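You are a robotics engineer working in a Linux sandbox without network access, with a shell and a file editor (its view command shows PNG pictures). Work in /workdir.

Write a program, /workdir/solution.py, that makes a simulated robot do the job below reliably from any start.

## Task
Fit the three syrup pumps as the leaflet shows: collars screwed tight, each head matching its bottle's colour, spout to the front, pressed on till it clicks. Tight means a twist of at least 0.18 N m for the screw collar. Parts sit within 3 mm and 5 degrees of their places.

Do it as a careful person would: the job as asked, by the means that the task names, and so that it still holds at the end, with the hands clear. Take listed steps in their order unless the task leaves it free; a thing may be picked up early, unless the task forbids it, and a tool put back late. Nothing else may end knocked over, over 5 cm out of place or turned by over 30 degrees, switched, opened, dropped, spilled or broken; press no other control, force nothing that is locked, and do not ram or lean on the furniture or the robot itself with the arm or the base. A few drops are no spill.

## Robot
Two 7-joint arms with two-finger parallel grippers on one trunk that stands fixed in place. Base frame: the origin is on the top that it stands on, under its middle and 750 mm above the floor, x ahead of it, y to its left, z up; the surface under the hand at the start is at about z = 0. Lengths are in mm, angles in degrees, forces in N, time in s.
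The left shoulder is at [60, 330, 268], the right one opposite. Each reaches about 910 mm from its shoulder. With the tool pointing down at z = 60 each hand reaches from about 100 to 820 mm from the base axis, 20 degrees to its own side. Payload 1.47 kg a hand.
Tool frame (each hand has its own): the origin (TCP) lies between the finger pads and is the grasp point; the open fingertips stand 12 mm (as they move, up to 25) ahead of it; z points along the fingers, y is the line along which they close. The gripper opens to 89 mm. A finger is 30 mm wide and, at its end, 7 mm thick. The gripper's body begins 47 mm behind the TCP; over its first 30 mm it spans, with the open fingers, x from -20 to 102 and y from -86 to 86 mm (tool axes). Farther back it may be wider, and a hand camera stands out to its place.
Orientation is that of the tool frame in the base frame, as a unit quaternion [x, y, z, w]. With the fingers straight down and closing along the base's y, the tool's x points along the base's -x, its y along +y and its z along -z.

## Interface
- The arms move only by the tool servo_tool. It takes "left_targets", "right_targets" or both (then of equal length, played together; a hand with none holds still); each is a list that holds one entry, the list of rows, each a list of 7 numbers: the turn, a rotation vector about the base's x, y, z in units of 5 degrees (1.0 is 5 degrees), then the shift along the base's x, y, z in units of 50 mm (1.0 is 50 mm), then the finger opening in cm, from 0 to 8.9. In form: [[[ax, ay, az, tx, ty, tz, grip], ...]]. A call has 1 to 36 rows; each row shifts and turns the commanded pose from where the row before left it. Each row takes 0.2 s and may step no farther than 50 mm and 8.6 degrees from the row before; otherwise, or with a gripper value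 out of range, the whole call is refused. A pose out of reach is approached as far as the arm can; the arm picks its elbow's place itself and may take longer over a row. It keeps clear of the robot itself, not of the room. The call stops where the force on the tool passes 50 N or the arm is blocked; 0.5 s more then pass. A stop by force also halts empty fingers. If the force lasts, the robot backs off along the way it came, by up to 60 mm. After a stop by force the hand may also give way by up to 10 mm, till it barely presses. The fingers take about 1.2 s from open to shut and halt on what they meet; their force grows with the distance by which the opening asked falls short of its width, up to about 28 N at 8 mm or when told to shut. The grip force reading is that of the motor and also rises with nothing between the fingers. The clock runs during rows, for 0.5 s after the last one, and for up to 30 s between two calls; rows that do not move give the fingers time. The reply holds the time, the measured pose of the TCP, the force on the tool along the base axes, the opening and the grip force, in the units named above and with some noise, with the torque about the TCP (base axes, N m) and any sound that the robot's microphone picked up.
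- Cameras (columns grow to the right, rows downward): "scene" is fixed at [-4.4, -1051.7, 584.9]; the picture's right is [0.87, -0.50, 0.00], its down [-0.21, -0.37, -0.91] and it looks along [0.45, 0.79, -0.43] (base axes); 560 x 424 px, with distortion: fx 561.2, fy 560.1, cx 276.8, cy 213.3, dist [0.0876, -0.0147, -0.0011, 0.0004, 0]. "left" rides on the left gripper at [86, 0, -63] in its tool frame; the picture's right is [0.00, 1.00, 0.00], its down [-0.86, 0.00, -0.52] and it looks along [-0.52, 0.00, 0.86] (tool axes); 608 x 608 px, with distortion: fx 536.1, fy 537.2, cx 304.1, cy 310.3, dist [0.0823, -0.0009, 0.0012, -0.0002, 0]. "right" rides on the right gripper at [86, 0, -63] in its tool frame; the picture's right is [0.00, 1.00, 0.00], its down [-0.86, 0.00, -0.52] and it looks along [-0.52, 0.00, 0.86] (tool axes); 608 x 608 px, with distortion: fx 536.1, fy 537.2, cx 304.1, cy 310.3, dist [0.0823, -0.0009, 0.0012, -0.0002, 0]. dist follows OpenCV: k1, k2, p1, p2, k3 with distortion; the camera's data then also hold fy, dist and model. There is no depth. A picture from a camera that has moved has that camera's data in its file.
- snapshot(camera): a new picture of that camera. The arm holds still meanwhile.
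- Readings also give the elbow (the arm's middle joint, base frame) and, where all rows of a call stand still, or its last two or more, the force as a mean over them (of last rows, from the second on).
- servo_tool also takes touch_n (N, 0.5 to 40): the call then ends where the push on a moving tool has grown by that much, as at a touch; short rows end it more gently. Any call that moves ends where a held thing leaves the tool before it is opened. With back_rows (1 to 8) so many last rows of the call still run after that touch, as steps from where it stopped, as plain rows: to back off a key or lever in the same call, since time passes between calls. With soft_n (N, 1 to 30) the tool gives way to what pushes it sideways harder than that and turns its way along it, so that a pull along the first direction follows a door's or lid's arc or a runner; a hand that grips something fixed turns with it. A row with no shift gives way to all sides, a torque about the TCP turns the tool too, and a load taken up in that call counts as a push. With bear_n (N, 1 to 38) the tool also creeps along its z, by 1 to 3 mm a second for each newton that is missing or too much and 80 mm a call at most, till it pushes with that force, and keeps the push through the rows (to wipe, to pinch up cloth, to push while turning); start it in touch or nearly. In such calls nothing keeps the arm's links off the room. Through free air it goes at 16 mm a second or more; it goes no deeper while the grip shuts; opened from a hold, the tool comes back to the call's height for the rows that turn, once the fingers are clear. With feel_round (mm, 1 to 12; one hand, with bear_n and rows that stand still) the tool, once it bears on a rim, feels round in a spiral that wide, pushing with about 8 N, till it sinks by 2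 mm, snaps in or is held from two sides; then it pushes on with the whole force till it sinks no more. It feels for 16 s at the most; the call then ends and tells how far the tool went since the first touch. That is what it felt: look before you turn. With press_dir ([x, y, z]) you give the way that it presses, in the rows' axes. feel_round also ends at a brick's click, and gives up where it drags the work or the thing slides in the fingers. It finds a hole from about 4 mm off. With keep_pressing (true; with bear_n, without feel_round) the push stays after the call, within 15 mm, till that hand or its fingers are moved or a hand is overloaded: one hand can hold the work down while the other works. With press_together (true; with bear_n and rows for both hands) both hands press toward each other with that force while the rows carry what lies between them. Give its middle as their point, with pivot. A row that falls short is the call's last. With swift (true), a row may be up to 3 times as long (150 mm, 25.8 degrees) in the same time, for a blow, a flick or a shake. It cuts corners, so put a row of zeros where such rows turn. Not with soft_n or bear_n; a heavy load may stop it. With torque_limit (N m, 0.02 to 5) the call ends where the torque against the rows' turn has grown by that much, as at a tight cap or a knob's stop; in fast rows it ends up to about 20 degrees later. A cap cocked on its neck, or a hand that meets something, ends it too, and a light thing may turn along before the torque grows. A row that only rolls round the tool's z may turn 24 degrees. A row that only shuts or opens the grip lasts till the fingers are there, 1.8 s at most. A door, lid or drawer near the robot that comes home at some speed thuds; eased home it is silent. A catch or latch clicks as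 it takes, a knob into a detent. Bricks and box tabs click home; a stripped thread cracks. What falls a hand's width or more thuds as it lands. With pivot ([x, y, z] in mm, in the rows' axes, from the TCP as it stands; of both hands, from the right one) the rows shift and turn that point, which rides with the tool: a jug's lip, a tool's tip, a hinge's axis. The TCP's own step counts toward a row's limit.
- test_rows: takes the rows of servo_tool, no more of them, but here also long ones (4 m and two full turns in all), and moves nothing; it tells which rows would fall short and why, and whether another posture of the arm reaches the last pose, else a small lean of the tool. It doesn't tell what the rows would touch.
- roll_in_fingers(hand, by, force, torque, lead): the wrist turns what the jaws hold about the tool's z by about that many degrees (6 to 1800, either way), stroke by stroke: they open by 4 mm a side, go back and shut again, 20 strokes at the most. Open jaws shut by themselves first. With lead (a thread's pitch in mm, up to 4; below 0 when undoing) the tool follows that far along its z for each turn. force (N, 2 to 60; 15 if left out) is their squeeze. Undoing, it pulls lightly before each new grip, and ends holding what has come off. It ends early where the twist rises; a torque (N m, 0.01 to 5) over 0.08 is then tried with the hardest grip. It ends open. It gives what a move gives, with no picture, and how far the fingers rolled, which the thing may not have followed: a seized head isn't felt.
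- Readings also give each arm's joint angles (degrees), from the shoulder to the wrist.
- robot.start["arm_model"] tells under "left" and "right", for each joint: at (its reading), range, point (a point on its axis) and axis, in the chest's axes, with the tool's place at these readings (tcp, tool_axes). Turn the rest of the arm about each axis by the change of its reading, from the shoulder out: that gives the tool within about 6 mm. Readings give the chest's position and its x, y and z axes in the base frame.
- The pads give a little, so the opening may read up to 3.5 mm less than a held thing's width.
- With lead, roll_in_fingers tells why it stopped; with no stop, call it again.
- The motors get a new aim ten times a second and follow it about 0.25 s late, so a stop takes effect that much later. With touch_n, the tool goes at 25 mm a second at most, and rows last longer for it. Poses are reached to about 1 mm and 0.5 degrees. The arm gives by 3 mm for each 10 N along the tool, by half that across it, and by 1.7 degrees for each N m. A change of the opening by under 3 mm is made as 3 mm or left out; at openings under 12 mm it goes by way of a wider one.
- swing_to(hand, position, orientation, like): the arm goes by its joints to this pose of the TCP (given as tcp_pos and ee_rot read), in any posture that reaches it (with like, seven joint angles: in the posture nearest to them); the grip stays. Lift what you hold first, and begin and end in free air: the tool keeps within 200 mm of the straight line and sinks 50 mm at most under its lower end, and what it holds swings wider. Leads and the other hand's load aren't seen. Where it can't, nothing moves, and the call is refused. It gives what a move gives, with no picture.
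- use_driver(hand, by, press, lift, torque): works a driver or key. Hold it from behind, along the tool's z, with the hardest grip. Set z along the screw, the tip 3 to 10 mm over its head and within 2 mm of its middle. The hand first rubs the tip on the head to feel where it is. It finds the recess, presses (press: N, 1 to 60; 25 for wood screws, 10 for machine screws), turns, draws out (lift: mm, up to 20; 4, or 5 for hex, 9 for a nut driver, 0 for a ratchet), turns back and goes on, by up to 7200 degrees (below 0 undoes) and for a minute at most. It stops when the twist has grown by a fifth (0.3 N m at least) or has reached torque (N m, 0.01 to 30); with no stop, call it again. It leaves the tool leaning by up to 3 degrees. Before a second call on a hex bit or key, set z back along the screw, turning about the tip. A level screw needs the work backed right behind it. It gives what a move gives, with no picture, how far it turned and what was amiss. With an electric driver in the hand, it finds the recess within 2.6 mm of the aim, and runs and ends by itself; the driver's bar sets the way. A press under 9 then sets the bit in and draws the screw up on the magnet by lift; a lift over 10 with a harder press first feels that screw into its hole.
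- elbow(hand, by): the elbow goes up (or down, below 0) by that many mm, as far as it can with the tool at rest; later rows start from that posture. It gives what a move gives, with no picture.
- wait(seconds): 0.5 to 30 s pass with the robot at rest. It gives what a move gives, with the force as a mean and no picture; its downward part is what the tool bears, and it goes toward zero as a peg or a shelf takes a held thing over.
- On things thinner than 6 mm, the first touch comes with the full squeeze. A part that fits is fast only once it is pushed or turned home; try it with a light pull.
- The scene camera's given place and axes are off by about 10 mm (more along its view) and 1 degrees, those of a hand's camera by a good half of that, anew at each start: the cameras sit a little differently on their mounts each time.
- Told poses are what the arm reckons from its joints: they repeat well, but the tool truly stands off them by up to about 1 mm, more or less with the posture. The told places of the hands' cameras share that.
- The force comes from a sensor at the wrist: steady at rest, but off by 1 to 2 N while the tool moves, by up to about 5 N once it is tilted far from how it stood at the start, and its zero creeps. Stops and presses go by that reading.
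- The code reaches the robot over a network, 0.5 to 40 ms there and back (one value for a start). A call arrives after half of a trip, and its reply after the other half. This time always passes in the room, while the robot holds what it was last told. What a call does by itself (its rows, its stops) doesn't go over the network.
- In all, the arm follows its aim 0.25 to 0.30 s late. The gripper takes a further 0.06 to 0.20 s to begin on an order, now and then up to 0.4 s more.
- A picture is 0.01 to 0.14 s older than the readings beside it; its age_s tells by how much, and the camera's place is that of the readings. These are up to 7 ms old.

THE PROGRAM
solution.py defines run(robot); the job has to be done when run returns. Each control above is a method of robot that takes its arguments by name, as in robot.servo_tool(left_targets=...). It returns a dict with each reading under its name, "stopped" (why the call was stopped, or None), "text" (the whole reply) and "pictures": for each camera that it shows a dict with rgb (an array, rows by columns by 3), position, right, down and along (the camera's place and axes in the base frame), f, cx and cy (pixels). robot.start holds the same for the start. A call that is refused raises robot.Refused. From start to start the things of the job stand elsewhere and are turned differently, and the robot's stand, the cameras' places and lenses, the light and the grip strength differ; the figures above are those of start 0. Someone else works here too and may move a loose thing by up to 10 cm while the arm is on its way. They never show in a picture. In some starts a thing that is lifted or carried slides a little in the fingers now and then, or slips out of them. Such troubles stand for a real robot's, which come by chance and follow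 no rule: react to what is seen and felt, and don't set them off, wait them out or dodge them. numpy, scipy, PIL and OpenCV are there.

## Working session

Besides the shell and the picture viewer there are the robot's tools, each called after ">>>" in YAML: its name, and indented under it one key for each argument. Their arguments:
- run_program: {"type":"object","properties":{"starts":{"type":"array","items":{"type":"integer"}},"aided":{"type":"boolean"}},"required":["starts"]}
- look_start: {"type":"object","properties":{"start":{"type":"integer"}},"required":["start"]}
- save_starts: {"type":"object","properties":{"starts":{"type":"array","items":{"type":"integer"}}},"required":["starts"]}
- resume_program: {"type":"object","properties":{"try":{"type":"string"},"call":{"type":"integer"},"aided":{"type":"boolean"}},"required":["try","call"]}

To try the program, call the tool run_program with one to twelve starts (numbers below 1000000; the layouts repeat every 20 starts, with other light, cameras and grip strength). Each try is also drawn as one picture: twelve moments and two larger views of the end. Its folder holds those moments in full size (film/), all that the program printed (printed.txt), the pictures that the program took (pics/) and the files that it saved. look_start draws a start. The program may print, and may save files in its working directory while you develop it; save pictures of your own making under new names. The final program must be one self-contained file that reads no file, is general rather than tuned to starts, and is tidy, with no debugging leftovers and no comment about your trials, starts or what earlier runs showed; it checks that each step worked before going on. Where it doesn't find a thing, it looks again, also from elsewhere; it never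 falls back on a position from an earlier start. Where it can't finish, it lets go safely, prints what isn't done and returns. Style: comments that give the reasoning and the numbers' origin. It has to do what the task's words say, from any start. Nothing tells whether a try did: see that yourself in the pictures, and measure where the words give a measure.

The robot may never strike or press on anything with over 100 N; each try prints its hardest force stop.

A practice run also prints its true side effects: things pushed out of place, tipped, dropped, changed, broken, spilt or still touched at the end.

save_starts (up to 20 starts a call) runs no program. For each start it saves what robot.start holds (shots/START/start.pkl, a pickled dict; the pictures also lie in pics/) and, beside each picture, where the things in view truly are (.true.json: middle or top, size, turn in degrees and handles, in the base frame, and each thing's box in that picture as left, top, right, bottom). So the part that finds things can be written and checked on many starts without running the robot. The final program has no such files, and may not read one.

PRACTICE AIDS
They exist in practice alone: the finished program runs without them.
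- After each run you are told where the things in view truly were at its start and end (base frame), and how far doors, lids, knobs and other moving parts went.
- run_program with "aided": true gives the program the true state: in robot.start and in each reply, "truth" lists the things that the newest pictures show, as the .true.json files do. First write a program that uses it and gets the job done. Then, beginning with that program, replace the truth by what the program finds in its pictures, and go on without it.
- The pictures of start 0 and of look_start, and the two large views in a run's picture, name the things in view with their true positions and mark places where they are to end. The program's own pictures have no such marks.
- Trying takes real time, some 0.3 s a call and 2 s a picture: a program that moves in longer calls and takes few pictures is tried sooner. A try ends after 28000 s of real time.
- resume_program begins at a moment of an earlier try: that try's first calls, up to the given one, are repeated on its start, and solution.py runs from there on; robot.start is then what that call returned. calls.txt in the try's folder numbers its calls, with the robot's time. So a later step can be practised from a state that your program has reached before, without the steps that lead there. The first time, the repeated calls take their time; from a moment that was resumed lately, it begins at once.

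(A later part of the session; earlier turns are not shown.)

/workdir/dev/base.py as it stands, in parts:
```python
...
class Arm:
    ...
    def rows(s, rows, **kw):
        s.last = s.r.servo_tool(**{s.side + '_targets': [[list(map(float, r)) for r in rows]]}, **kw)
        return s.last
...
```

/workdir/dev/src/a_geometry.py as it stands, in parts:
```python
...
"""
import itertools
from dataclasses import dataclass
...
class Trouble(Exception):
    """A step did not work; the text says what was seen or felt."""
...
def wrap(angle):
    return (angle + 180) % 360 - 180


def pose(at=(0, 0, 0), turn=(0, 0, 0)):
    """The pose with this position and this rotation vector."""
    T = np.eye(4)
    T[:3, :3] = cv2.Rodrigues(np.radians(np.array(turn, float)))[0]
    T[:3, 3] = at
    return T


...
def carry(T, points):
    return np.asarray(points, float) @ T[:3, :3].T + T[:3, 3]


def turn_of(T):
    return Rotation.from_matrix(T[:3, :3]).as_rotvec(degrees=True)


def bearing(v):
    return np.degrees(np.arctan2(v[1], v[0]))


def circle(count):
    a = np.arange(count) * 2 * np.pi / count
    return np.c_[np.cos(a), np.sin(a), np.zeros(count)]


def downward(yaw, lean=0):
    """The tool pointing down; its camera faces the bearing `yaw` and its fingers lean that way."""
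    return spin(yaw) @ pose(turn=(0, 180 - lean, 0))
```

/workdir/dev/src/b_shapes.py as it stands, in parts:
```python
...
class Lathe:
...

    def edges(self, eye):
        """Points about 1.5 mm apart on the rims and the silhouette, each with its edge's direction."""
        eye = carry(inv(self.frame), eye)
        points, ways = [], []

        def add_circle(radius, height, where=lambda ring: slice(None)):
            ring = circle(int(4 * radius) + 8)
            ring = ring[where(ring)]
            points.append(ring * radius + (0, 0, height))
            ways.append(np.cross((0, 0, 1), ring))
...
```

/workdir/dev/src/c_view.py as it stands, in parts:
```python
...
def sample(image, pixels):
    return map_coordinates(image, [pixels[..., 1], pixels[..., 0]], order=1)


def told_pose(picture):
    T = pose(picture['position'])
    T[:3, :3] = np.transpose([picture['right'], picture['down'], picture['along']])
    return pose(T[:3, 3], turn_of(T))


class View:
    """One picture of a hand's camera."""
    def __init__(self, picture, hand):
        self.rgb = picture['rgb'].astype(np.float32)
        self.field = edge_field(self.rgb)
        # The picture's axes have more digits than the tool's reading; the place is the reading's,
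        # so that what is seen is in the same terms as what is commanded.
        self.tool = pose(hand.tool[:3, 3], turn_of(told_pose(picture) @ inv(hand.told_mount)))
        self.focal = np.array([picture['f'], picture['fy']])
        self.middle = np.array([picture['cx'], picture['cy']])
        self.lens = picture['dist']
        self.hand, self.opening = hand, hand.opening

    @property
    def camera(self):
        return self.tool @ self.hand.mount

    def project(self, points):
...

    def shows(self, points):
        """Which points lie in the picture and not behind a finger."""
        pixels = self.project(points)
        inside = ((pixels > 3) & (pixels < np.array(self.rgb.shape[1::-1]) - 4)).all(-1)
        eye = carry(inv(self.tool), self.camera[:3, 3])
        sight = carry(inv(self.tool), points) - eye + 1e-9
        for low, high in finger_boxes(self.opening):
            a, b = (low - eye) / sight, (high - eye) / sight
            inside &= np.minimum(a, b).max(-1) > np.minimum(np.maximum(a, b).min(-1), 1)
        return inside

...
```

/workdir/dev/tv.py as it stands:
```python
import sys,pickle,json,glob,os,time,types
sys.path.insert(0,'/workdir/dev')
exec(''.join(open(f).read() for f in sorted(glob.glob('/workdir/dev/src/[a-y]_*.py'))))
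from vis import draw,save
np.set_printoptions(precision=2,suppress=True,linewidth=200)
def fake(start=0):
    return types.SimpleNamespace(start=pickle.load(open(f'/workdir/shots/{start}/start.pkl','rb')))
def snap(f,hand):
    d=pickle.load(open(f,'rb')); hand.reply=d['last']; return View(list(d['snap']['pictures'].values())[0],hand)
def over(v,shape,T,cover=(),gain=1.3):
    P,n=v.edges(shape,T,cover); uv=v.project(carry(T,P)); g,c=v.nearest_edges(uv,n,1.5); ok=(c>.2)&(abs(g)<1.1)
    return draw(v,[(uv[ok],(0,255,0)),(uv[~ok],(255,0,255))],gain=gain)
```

View /workdir/dev/m.png

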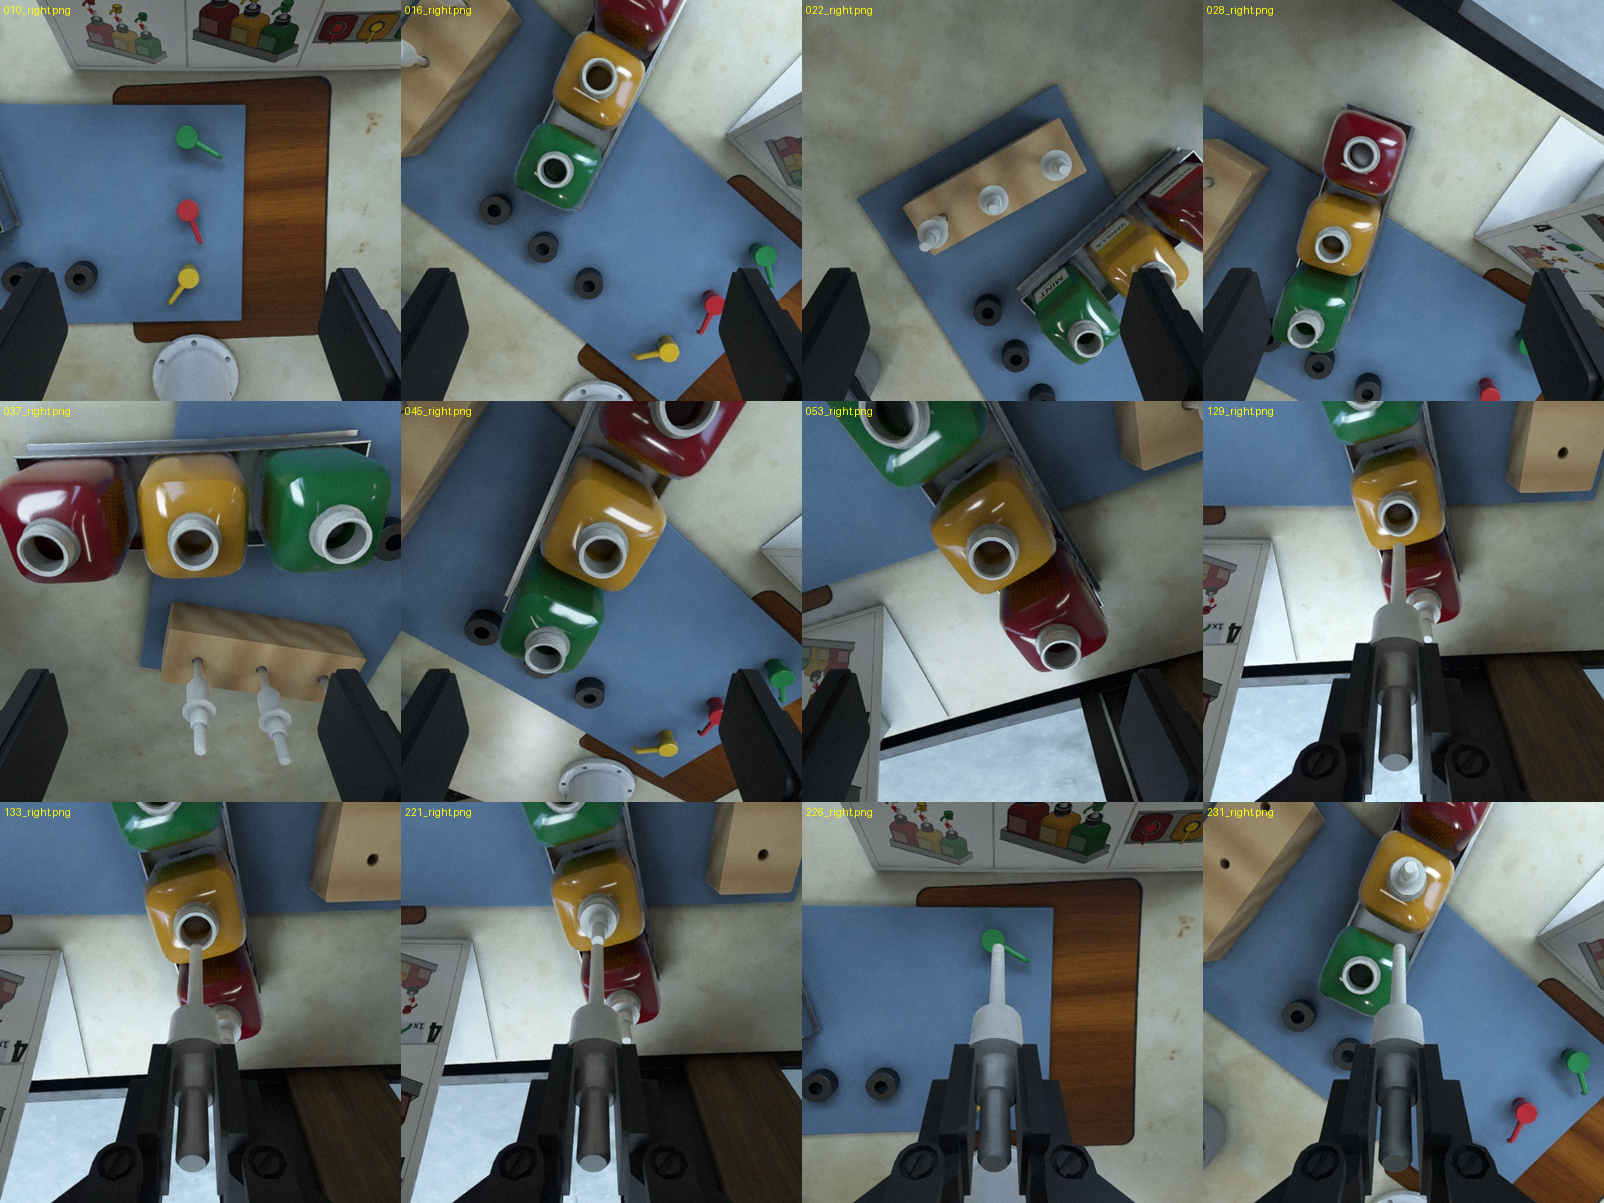

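```bash
cd /workdir/dev; cp -r src src_v1; python3 - <<'E'
import re
def sub(p, a, b):
    s=open(p).read(); assert s.count(a)==1, (p, a, s.count(a)); open(p,'w').write(s.replace(a,b))
sub('src/a_geometry.py','''def bearing(v):''','''def tilt_of(T):
    return np.degrees(np.arccos(np.clip(T[2, 2], -1, 1)))


def bearing(v):''')
sub('src/b_shapes.py','''    def edges(self, eye):
        """Points about''','''    def surface(self):
        """Points all over the body."""
        low, high = self.outline[[0, -1], 1]
        heights = np.r_[self.outline[:, 1], np.arange(low, high, 2)]
        radii = np.r_[self.outline[:, 0], np.interp(np.arange(low, high, 2), *self.outline.T[::-1])]
        return carry(self.frame, np.vstack([r * circle(24) + (0, 0, h) for r, h in zip(radii, heights)]))

    def edges(self, eye):
        """Points about''')
sub('src/c_view.py','''        self.hand, self.opening = hand, hand.opening
''','''        self.hand, self.opening = hand, hand.opening
        self.clear = np.pad(np.ones(np.subtract(self.field.shape, 8), np.uint8), 4)
''')
sub('src/c_view.py','''    def shows(self, points):
        """Which points lie in the picture and not behind a finger."""
        pixels = self.project(points)
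        inside = ((pixels > 3) & (pixels < np.array(self.rgb.shape[1::-1]) - 4)).all(-1)
''','''    def blot_out(self, shape, T):
        """From now on, ignore what this shape covers in the picture."""
        for body in shape:
            pixels = self.project(carry(T, body.surface())).round().astype(np.int32)
            cv2.fillConvexPoly(self.clear, cv2.convexHull(pixels), 0)

    def shows(self, points):
        """Which points lie in the picture's clear part and not behind a finger."""
        inside = sample(self.clear, self.project(points)) > 0
''')
E
cat > src/d_hand.py <<'E'
# ---------------------------------------------------------------- the hands

TOUCH = 5       # N; the force reading wanders by up to 2 N while the tool moves


def fingertip(opening):
    """How far the fingertips stand ahead of the TCP: they swing on 55 mm links, 12 mm ahead when open."""
    return np.sqrt(55 ** 2 - (opening / 2 - 9) ** 2) - 30


def finger_boxes(opening):
    """Both fingers as (low, high) corners in the tool's frame: a thin end, a thick part and the links."""
    tip, inner = fingertip(opening), opening / 2
    return [np.sort([(-15, side * inner, -47), (15, side * (inner + thick), end)], axis=0)
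            for side in (-1, 1) for thick, end in ((7, tip), (14, tip - 10), (30, tip - 42))]


@functools.cache
def hand_points(opening):
    """Points that fill the fingers, knuckles, gripper's body, camera and wrist, in the tool's frame."""
    fine = finger_boxes(opening) + [((-20, -86, -80), (20, 86, -42)), ((-38, -55, -100), (38, 55, -60)),
                                    ((-56, -30, -120), (70, 30, -78)), ((68, -25, -100), (106, 25, -52))]
    boxes = [(box, 12) for box in fine] + [(((-50, -50, -300), (50, 50, -120)), 30)]
    return np.vstack([list(itertools.product(*(np.linspace(a, b, int((b - a) / step) + 2) for a, b in zip(*box))))
                      for box, step in boxes])


class Hand:
    """One arm with its gripper and camera."""

    def __init__(self, robot, side):
        self.robot, self.side, self.reply = robot, side, robot.start
        self.model = robot.start['arm_model'][side]
        self.chest = np.array(robot.start['chest position'])
        self.shoulder = self.chest + self.model['point'][0]
        self.told_mount = inv(self.tool) @ told_pose(robot.start['pictures'][side])
        self.mount = self.told_mount        # the camera's pose in the tool's frame
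        self.calibrated = False
        self.aim = self.tool        # rows add to the commanded pose, which a load pulls off the measured one
        self.grip = min(self.opening, 89)
        self.heard = ''

    def read(self, name):
        return np.array(self.reply[f'{self.side}_{name}'], float)

    @property
    def tool(self):
        return pose(self.read('tcp_pos'), Rotation.from_quat(self.read('ee_rot')).as_rotvec(degrees=True))

    @property
    def opening(self):
        return float(self.read('gripper_width'))

    @property
    def force(self):
        return self.read('mean force' if f'{self.side}_mean force' in self.reply else 'contact_force')

    def act(self, control, aim, **arguments):
        """Call a control that moves the hand to `aim`. Returns why it was stopped, if it was; the
        commanded pose is then wherever the tool got to."""
        try:
            self.reply = control(**arguments)
        except self.robot.Refused as refusal:
            raise Trouble(f'the {self.side} arm refused a move: {refusal}')
        stopped = self.reply['stopped'] or ''
        self.heard += str(self.reply.get('heard') or '')
        self.aim = self.tool if stopped or aim is None else aim
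        if 'left the tool' in stopped:
            raise Trouble('the part slipped out of the fingers')
        return stopped

    def rows_to(self, T, rest=0):
        shift, turn = T[:3, 3] - self.aim[:3, 3], turn_of(T @ inv(self.aim))
        count = int(max(norm(shift) / 30, norm(turn) / 8)) + 1
        row = [*map(float, turn / 5 / count), *map(float, shift / 50 / count), self.grip / 10]
        return {f'{self.side}_targets': [[row] * count + [[0] * 6 + [self.grip / 10]] * rest]}

    def move(self, T, rest=0, **options):
        """Go straight to T, then stand for `rest` rows."""
        return self.act(self.robot.servo_tool, T, **self.rows_to(T, rest), **options)

    def go(self, T, careful=False):
        """Go straight to T through what should be free air; a careful move ends at a light touch."""
        if 'fall short' in self.robot.test_rows(**self.rows_to(T))['text']:
            raise Trouble(f'the {self.side} arm cannot reach {T[:3, 3].round()}')
        stopped = self.move(T, rest=2, **({'touch_n': TOUCH} if careful else {}))
        if stopped or norm(self.tool[:3, 3] - T[:3, 3]) > 4:
            self.aim = self.tool
            raise Trouble(f'the {self.side} hand was held up at {self.tool[:3, 3].round()}')

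    def settle(self, T):
        """Trim the last half millimetre to T. The joints stick a little, so full steps would hunt."""
        for _ in range(3):
            error = T[:3, 3] - self.tool[:3, 3]
            if not 0.3 < norm(error[:2]) < 3:
                break
            self.move(pose(0.6 * error) @ self.aim, rest=2)

    def set_grip(self, opening):
        self.grip = opening
        self.move(self.aim)

    def snapshot(self):
        return View(self.robot.snapshot(camera=self.side)['pictures'][self.side], self)

    def forward(self, joints):
        """The tool's pose at these joint angles, and how it moves with each joint."""
        T, points, axes = pose(self.chest), [], []
        for angle, zero, point, axis in zip(joints, *(self.model[k] for k in ('at', 'point', 'axis'))):
            points.append(carry(T, point))
            axes.append(T[:3, :3] @ axis)
            T = T @ pose(point, np.multiply(axis, angle - zero)) @ pose(np.negative(point))
        tool = pose(self.model['tcp'])
        tool[:3, :3] = np.transpose(self.model['tool_axes'])
        T = T @ tool
        return T, np.vstack([np.radians(np.cross(axes, T[:3, 3] - points)).T, np.transpose(axes)])

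    def joints_for(self, T):
        """Joint angles for the pose T with the elbow up and well inside all limits, or None."""
        outward = bearing(carry(T, (0, 0, -250)) - self.shoulder)
        joints = np.array([outward, -20, 0, 100, 0, 80, wrap(outward - 90 - bearing(T[:3, 1]) + 180)])
        scale = np.array([0.2] * 3 + [1] * 3)       # 5 mm weigh as much as one degree
        for _ in range(40):
            now, slopes = self.forward(joints)
            error = np.r_[T[:3, 3] - now[:3, 3], turn_of(T @ inv(now))] * scale
            slopes = slopes * scale[:, None]
            solve = slopes.T @ inv(slopes @ slopes.T + 1e-3 * np.eye(6))
            untwist = -0.5 * joints * (0, 0, 1, 0, 0.3, 0, 0)
            step = solve @ (error - slopes @ untwist) + untwist
            joints = joints + step / max(1, abs(step).max() / 20)
            if abs(step).max() < 0.1:
                break
        joints[6] = wrap(joints[6])
        low, high = np.transpose(self.model['range'])
        margin = np.array([8, 5, 8, 6, 8, 8, 15])
        inside = (joints > low + margin).all() and (joints < high - margin).all()
        return joints if inside and norm(error) < 0.2 else None

    def swing(self, T):
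        """Go by the joints to T. Both ends must be high above everything."""
        joints = self.joints_for(T)
        if joints is None:
            raise Trouble(f'the {self.side} arm has no posture for {T[:3, 3].round()}')
        stopped = self.act(self.robot.swing_to, T, hand=self.side, position=T[:3, 3].tolist(), like=joints.tolist(),
                           orientation=Rotation.from_matrix(T[:3, :3]).as_quat().tolist())
        if stopped:
            raise Trouble(f'the {self.side} arm was stopped in a swing: {stopped}')
        self.move(T, rest=1)

    def roll(self, by):
        """Screw what lies between the fingers; the collar's thread rises 3 mm a turn. The twist asked
        for is well over the 0.18 N m that count as tight. Returns whether it was reached."""
        stopped = self.act(self.robot.roll_in_fingers, None, hand=self.side, by=by, force=20, torque=0.25,
                           lead=3 if by > 0 else -3)
        self.grip = self.opening
        return 'torque' in stopped


E
sed -i 's/^import itertools$/import functools\nimport itertools/' src/a_geometry.py
cat > t10.py <<'E'
exec(open('/workdir/dev/tv.py').read().replace("[a-y]_*","[a-d]_*"))
h=Hand(fake(),'right')
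for at in ((420,-100,175),(330,-100,175),(520,-20,175),(420,-100,290),(330,-240,20),(240,-100,20),(450,50,20)):
    print(at)
    for lean in (0,-40,-55,-70,-90,55):
        row=''
        for yaw in range(-180,180,30):
            j=h.joints_for(pose(at)@downward(yaw,lean))
            row+='     --     ' if j is None else f'{j[2]:4.0f}{j[4]:4.0f}{j[5]:4.0f}'
            row+='|'
        print(f'{lean:4}',row)
E
time python3 t10.py
```

```text
(420, -100, 175)
   0   -0  -0  53|  -0  -0  53|  -0  -0  53|  -0  -0  53|  -0  -0  53|  -0  -0  53|  -0  -0  53|     --     |  -0  -0  53|  -0  -0  53|  -0  -0  53|  -0  -0  53|
 -40    8 -66  22|   8  -3  -8| -11  66  16|  -3  56  47| -82 -44  71|   1  28  85|   1  15  98|     --     |     --     |  -2 -26  88|     --     |   2 -53  51|
 -55   70 -38  -9|   0   9 -40|  -0 -74 -47| -74  52  37|     --     |   3  34  98|   2  18 114|     --     |     --     |  -3 -31 101|     --     |  82 -31  35|
 -70    1  68 -69|     --     |  -1 -59 -69| -90  28  25|     --     |     --     |   3  23 129|     --     |  -2 -20 132|     --     |     --     |  92 -19  31|
 -90      --     |     --     |     --     |-102  24  29|     --     |     --     |   5  33 148|     --     |  -5 -32 154|     --     |     --     | 103 -14  35|
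  55    2  18 114|  -0   2 122|  -2 -16 116|  -3 -31 101|     --     |  82 -31  35|  70 -38  -9|     --     |  -0 -74 -47| -74  52  37|     --     |   3  34  98|
(330, -100, 175)
   0   -0  -0  54|  -0  -0  54|  -0  -0  54|  -0  -0  54|  -0  -0  54|  -0  -0  54|  -0  -0  54|     --     |     --     |  -0  -0  54|  -0  -0  54|  -0  -0  54|
 -40   12 -52  31|     --     |     --     |  -8  53  42|  -3  43  65|  -0  31  80|   0  18  91|     --     |     --     |  -0 -22  88|   1 -35  76|   4 -47  59|
 -55   13 -78  40|     --     |  -1 -69 -48|  -6  72  53|  -2  53  76|     --     |   1  21 104|     --     |     --     |  -1 -25 100|     --     |   2 -58  70|
 -70   64 -73  22|     --     |     --     |  -8  82  69| -93   4  54|     --     |   2  24 117|     --     |     --     |     --     |     --     |  88 -27  49|
 -90  128 127 -29|     --     |     --     | -98  46  33|-104  -6  59|     --     |     --     |     --     |     --     |     --     |     --     | 104 -12  50|
  55    1  21 104|   0   6 111|  -0 -10 110|  -1 -25 100|     --     |   2 -58  70|  13 -78  40|     --     |     --     |  -6  72  53|  -2  53  76|     --     |
(520, -20, 175)
   0   -0   0  60|  -0   0  60|  -0   0  60|  -0   0  60|  -0   0  60|  -0   0  60|  -0   0  60|     --     |  -0   0  60|  -0   0  60|  -0   0  60|  -0   0  60|
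 -40  102   4  10| -13 -41  -4|-103   4   4|     --     |   4  40  70|   4  28  93|   3  16 119|     --     |     --     |  -4 -25 100|  -4 -37  76|     --     |
 -55   95 -33  -6|     --     |  -0 -72 -40| -97 -34  27|     --     |   6  35 107|     --     |     --     |     --     |  -6 -32 116|     --     |     --     |
 -70    3  67 -62|     --     |   0 -53 -60|     --     |     --     |   9  43 119|     --     |     --     |     --     |     --     |     --     |     --     |
 -90      --     |     --     |     --     |     --     |     --     |     --     |     --     |     --     |     --     |     --     |     --     |     --     |
  55      --     |     --     |     --     |  -6 -32 116|     --     |     --     |  95 -33  -6|     --     |  -0 -72 -40| -97 -33  27|     --     |   6  35 107|
(420, -100, 290)
   0   -0  -0  73|  -0  -0  73|  -0  -0  73|  -0  -0  73|  -0  -0  73|  -0  -0  73|  -0  -0  73|     --     |  -0  -0  73|  -0  -0  73|  -0  -0  73|  -0  -0  73|
 -40    9 -36  36|   2  -3  19| -10  31  31|  -5  43  60|  -1  38  83|   1  28 101|   1  16 114|     --     |  -1 -13 116|  -1 -26 103|   0 -37  86|   4 -43  64|
 -55   23 -55  23|   5  -3  -6| -28  44  13|  -5  61  65|     --     |   2  36 111|   2  21 129|     --     |  -2 -18 132|  -2 -33 114|     --     |   4 -59  70|
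 -70   56 -38  -3|  44 146  15|   0 -77 -59| -64  50  45|     --     |     --     |   3  29 143|     --     |  -3 -26 147|  -3 -40 124|     --     |  72 -33  44|
 -90    2  65 -86|     --     |  -1 -58 -85| -82  29  30|     --     |     --     |   6  44 156|     --     |  -7 -45 161|     --     |     --     |  85 -20  35|
  55    2  21 129|   0   2 140|  -2 -18 132|  -2 -33 114|     --     |   4 -59  70|  23 -55  23|     --     | -28  44  13|  -5  61  65|     --     |   2  36 111|
(330, -240, 20)
   0   -0  -0  19|  -0  -0  19|  -0  -0  19|  -0  -0  19|  -0  -0  19|  -0  -0  19|     --     |     --     |  -0  -0  19|  -0  -0  19|  -0  -0  19|  -0  -0  19|
 -40      --     |     --     |     --     | -96  32  23|-107 -25  46|     --     |     --     |     --     |     --     | 104  47  63| 100 -20  27|  89 -49  -4|
 -55      --     |     --     |-103  56  -9|-112  15  29|-105 -59  86|     --     |     --     |     --     |     --     |     --     | 114  -3  34| 103 -51   5|
 -70      --     |     --     |     --     |-122   1  38|     --     |     --     |     --     |     --     |     --     |     --     | 121  14  46| 119 -39  19|
 -90      --     |     --     |     --     |-131 -12  55|     --     |     --     |     --     |     --     |     --     |     --     | 128  23  64| 137 -21  36|
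  55    1   9  83|  -0  -5  84|  -2 -20  79|     --     | 114  -3  34| 103 -51   5|     --     |     --     |-103  56  -9|-112  15  29|-105 -59  86|   2  23  77|
(240, -100, 20)
   0   -0  -0  19|  -0  -0  19|  -0  -0  19|  -0  -0  19|  -0  -0  19|  -0  -0  19|  -0  -0  19|  -0  -0  19|     --     |  -0  -0  19|  -0  -0  19|  -0  -0  19|
 -40   90 -48   1|     --     |     --     |     --     | -96  34  19|-108 -21  42|     --     |     --     |     --     |     --     |  99  62  84| 104 -12  28|
 -55  104 -46   9|     --     |     --     |-104  55 -19|-111  21  25|-107 -55  77|     --     |     --     |     --     |     --     |     --     | 114   5  37|
 -70  120 -34  21|     --     |     --     |     --     |-122   7  35|     --     |     --     |     --     |     --     |     --     |     --     | 120  24  52|
 -90  135 -17  38|     --     |     --     |     --     |-131  -6  51|     --     |     --     |     --     |     --     |     --     |     --     | 125  29  70|
  55      --     |   1  10  84|  -0  -4  85|  -2 -18  80|     --     | 114   5  37| 104 -46   9|     --     |     --     |-104  55 -19|-111  21  25|-107 -55  77|
(450, 50, 20)
   0   -0   0  38|  -0   0  38|  -0   0  38|  -0   0  38|  -0   0  38|  -0   0  38|  -0   0  38|     --     |     --     |  -0   0  38|  -0   0  38|  -0   0  38|
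 -40  125 -15  -1|  -6  27 -30|   7 -30 -29|-125  10   1|     --     |   6  32  69|   4  19  90|     --     |     --     |  -4 -19  89|  -7 -33  68|     --     |
 -55  113 -35  -6|  -2  24 -55|   3 -27 -55|-114  30  -3|     --     |     --     |     --     |     --     |     --     |  -7 -24 118|     --     |     --     |
 -70   12  69 -76|     --     |     --     | -12 -70 -76|     --     |     --     |     --     |     --     |     --     |     --     |     --     |     --     |
 -90      --     |     --     |     --     |     --     |     --     |     --     |     --     |     --     |     --     |     --     |     --     |     --     |
  55      --     |     --     |     --     |  -7 -24 118|     --     |     --     | 113 -35  -6|     --     |     --     |-114  30  -3|     --     |     --     |
real	0m7.880s
user	0m7.697s
sys	0m0.151s
```

```bash
cd /workdir/dev; python3 - <<'E'
s=open('src/d_hand.py').read()
a=s.index("    def forward(self, joints):"); b=s.index("    def swing(self, T):")
s=s[:a]+'''    def forward(self, joints):
        """The tool's pose at these joint angles, with a point on each joint's axis and that axis."""
        T, points, axes = pose(self.chest), [], []
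        for angle, zero, point, axis in zip(joints, *(self.model[k] for k in ('at', 'point', 'axis'))):
            points.append(carry(T, point))
            axes.append(T[:3, :3] @ axis)
            T = T @ pose(point, np.multiply(axis, angle - zero)) @ pose(np.negative(point))
        tool = pose(self.model['tcp'])
        tool[:3, :3] = np.transpose(self.model['tool_axes'])
        return T @ tool, np.array(points), np.array(axes)

    def joints_near(self, joints, T):
        """The joint angles for the pose T that follow on from these, well inside all limits, or None.
        The third joint stays as it is, and the last only turns the tool about its own z."""
        joints, line = np.array(joints, float), ((0, 0, 0), (0, 0, -200))
        for _ in range(25):
            now, points, axes = self.forward(joints)
            error = (carry(T, line) - carry(now, line)).ravel()
            if norm(error) < 0.5:
                joints[6] += bearing((inv(now) @ T)[:3, 0])
                low, high = np.transpose(self.model['range'])
                margin = np.array([8, 5, 8, 6, 8, 8, 12])
                return joints if (joints > low + margin).all() and (joints < high - margin).all() else None
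            slopes = np.radians(np.hstack([np.cross(axes, at - points) for at in carry(now, line)])).T
            slopes[:, 2] = 0
            step = np.linalg.solve(slopes.T @ slopes + 1e-3 * np.eye(7), slopes.T @ error)
            joints += step / max(1, abs(step).max() / 25)
        return None

    def joints_for(self, T, *onward):
        """Joint angles for the pose T with the elbow straight up, from which the onward poses can be
        reached one after the other; or None."""
        outward = bearing(carry(T, (0, 0, -250)) - self.shoulder)
        for twist in (0, 70, -70):
            first = joints = self.joints_near((outward, -20, 0, 100, twist, 70, 0), T)
            for pose_ in onward:
                joints = None if joints is None else self.joints_near(joints, pose_)
            if joints is not None and abs(first[4]) < 110:
                return first
        return None

'''+s[b:]
open('src/d_hand.py','w').write(s)
E
time python3 t10.py
```

```text
(420, -100, 175)
   0    0   0  53|   0   0  53|   0   0  53|   0   0  53|   0   0  53|   0   0  53|   0   0  53|     --     |   0   0  53|   0   0  53|   0   0  53|   0   0  53|
 -40    0 -68  24|   0 -51  -7|   0  70  19|   0  56  48|   0  42  69|   0  28  85|   0  15  98|     --     |   0 -13  99|   0 -26  88|   0 -39  72|   0 -54  52|
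 -55    0 -98  34|   0   9 -40|   0 106  28|   0  72  58|   0  51  79|   0  34  98|   0  19 114|     --     |   0 -16 116|   0 -32 101|   0 -48  83|   0 -68  62|
 -70    0  68 -68|   0   6 -76|   0 -59 -69|   0  81  72|   0  57  91|   0  40 110|   0  24 130|     --     |   0 -21 133|   0 -37 114|   0 -54  94|   0 -76  75|
 -90      --     |     --     |     --     |   0  87  91|   0  64 106|   0  48 125|   0  36 149|     --     |   0 -35 155|   0 -46 129|   0 -61 109|   0 -83  93|
  55    0  19 114|   0   2 122|   0 -16 116|   0 -32 101|   0 -48  83|   0 -68  62|   0 -98  34|     --     |   0 106  28|   0  72  58|   0  51  79|   0  34  98|
(330, -100, 175)
   0    0   0  54|   0   0  54|   0   0  54|   0   0  54|   0   0  54|   0   0  54|   0   0  54|     --     |   0   0  54|   0   0  54|   0   0  54|   0   0  54|
 -40    0 -59  36|     --     |   0  59  13|   0  57  45|   0  44  65|   0  31  80|   0  18  91|     --     |     --     |   0 -22  88|   0 -35  76|   0 -48  60|
 -55    0 -82  46|     --     |     --     |   0  74  56|   0  53  76|   0  36  91|   0  21 104|     --     |     --     |   0 -26 101|   0 -41  87|   0 -59  71|
 -70    0 -93  64|     --     |     --     |   0  83  71|   0  58  87|   0  40 103|   0  24 117|     --     |     --     |   0 -29 113|   0 -45  98|   0 -65  83|
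 -90      --     |     --     |     --     |     --     |   0  63 102|   0  46 117|   0  30 133|     --     |     --     |   0 -35 128|   0 -50 112|   0 -69  98|
  55    0  21 104|   0   6 111|   0 -10 110|   0 -26 101|   0 -41  87|   0 -59  71|   0 -82  46|     --     |     --     |   0  74  56|   0  53  76|   0  36  91|
(520, -20, 175)
   0    0   0  60|   0   0  60|   0   0  60|   0   0  60|   0   0  60|   0   0  60|   0   0  60|     --     |   0   0  60|   0   0  60|   0   0  60|   0   0  60|
 -40    0 -65  26|   0 -53  -3|   0  67  18|   0  55  46|   0  42  71|   0  30  94|   0  19 120|     --     |     --     |   0 -27 100|   0 -39  77|   0 -52  53|
 -55    0 -97  33|   0  13 -34|   0 108  25|   0  74  54|   0  53  80|   0  39 108|     --     |     --     |     --     |   0 -37 117|   0 -49  87|   0 -68  61|
 -70    0  67 -61|   0   8 -61|   0 -53 -60|   0  87  66|   0  62  91|   0  50 122|     --     |     --     |     --     |     --     |   0 -58  98|   0 -79  73|
 -90      --     |     --     |     --     |   0  97  86|   0  73 105|     --     |     --     |     --     |     --     |     --     |   0 -69 112|   0 -90  90|
  55      --     |     --     |     --     |   0 -37 117|   0 -49  87|   0 -68  61|   0 -97  33|     --     |   0 108  25|   0  74  54|   0  53  80|   0  39 108|
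(420, -100, 290)
   0    0   0  73|   0   0  73|   0   0  73|   0   0  73|   0   0  73|   0   0  73|   0   0  73|     --     |   0   0  73|   0   0  73|   0   0  73|   0   0  73|
 -40    0 -42  39|   0  -5  19|   0  40  34|   0  45  61|   0  38  83|   0  28 101|   0  16 114|     --     |   0 -14 116|   0 -26 103|   0 -37  86|   0 -44  65|
 -55    0 -71  37|   0 -24  -6|   0  72  29|   0  62  67|   0  49  91|   0  36 111|   0  22 129|     --     |   0 -19 132|   0 -34 115|   0 -47  95|   0 -60  71|
 -70    0 -96  46|   0  15 -40|   0 102  38|   0  75  76|   0  58 100|   0  43 121|   0  30 143|     --     |   0 -27 147|   0 -41 125|   0 -55 103|   0 -72  81|
 -90      --     |     --     |   0 -58 -85|   0  88  92|   0  67 112|   0  54 133|   0  47 157|     --     |   0 -49 163|   0 -52 136|   0 -64 115|   0 -83  95|
  55    0  22 129|   0   2 140|   0 -19 132|   0 -34 115|   0 -47  95|   0 -60  71|   0 -71  37|   0 -24  -6|   0  72  29|   0  62  67|   0  49  91|   0  36 111|
(330, -240, 20)
   0    0   0  19|   0   0  19|   0   0  19|   0   0  19|   0   0  19|   0   0  19|   0   0  19|     --     |   0   0  19|   0   0  19|   0   0  19|   0   0  19|
 -40      --     |     --     |   0 106  34|   0  68  44|   0  42  54|     --     |     --     |     --     |     --     |   0 -37  56|   0 -61  46|   0 -96  36|
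 -55      --     |     --     |     --     |     --     |     --     |     --     |     --     |     --     |     --     |     --     |     --     |     --     |
 -70      --     |     --     |   0 -91 -65|     --     |     --     |     --     |     --     |     --     |     --     |     --     |     --     |     --     |
 -90    0 -98  96|   0 103 101|   0  81  87|     --     |     --     |     --     |     --     |     --     |     --     |     --     |     --     |     --     |
  55    0   9  84|   0  -6  84|   0 -21  79|   0 -38  70|   0 -61  61|   0 -93  54|     --     |     --     |   0 103  54|   0  67  59|   0  43  68|   0  24  77|
(240, -100, 20)
   0    0   0  19|   0   0  19|   0   0  19|   0   0  19|   0   0  19|   0   0  19|   0   0  19|   0   0  19|     --     |   0   0  19|   0   0  19|   0   0  19|
 -40    0 -91  37|     --     |     --     |     --     |   0  72  43|   0  45  53|     --     |     --     |     --     |     --     |   0 -35  57|   0 -58  47|
 -55      --     |   0  46 -84|     --     |     --     |     --     |     --     |     --     |     --     |     --     |     --     |     --     |     --     |
 -70      --     |     --     |     --     |   0 -85 -69|     --     |     --     |     --     |     --     |     --     |     --     |     --     |     --     |
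 -90    0 107 -81|   0 -98  95|   0 109 107|   0  86  88|     --     |     --     |     --     |     --     |     --     |     --     |     --     |     --     |
  55    0  27  77|   0  11  84|   0  -4  85|   0 -19  81|   0 -36  72|   0 -58  62|   0 -90  55|   0  46 -84|     --     |   0 109  53|   0  71  58|   0  45  67|
(450, 50, 20)
   0    0   0  38|   0   0  38|   0   0  38|   0   0  38|   0   0  38|   0   0  38|   0   0  38|     --     |     --     |   0   0  38|   0   0  38|   0   0  38|
 -40    0 -88  30|     --     |   0 -36 -31|   0  86  31|   0  57  50|   0  37  71|   0  21  91|     --     |     --     |   0 -22  90|   0 -37  70|   0 -58  49|
 -55    0-104  45|     --     |     --     |   0 102  45|   0  66  63|   0  43  86|     --     |     --     |     --     |     --     |   0 -44  85|   0 -68  62|
 -70    0-110  63|     --     |     --     |   0 108  63|   0  72  77|   0  50 101|     --     |     --     |     --     |     --     |   0 -51 100|   0 -74  76|
 -90      --     |     --     |     --     |     --     |   0  78  96|   0  63 121|     --     |     --     |     --     |     --     |   0 -63 119|   0 -80  95|
  55      --     |     --     |     --     |     --     |   0 -44  85|   0 -68  62|   0-104  45|     --     |     --     |   0 102  45|   0  66  63|   0  43  86|
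real	0m3.887s
user	0m3.851s
sys	0m0.111s
```

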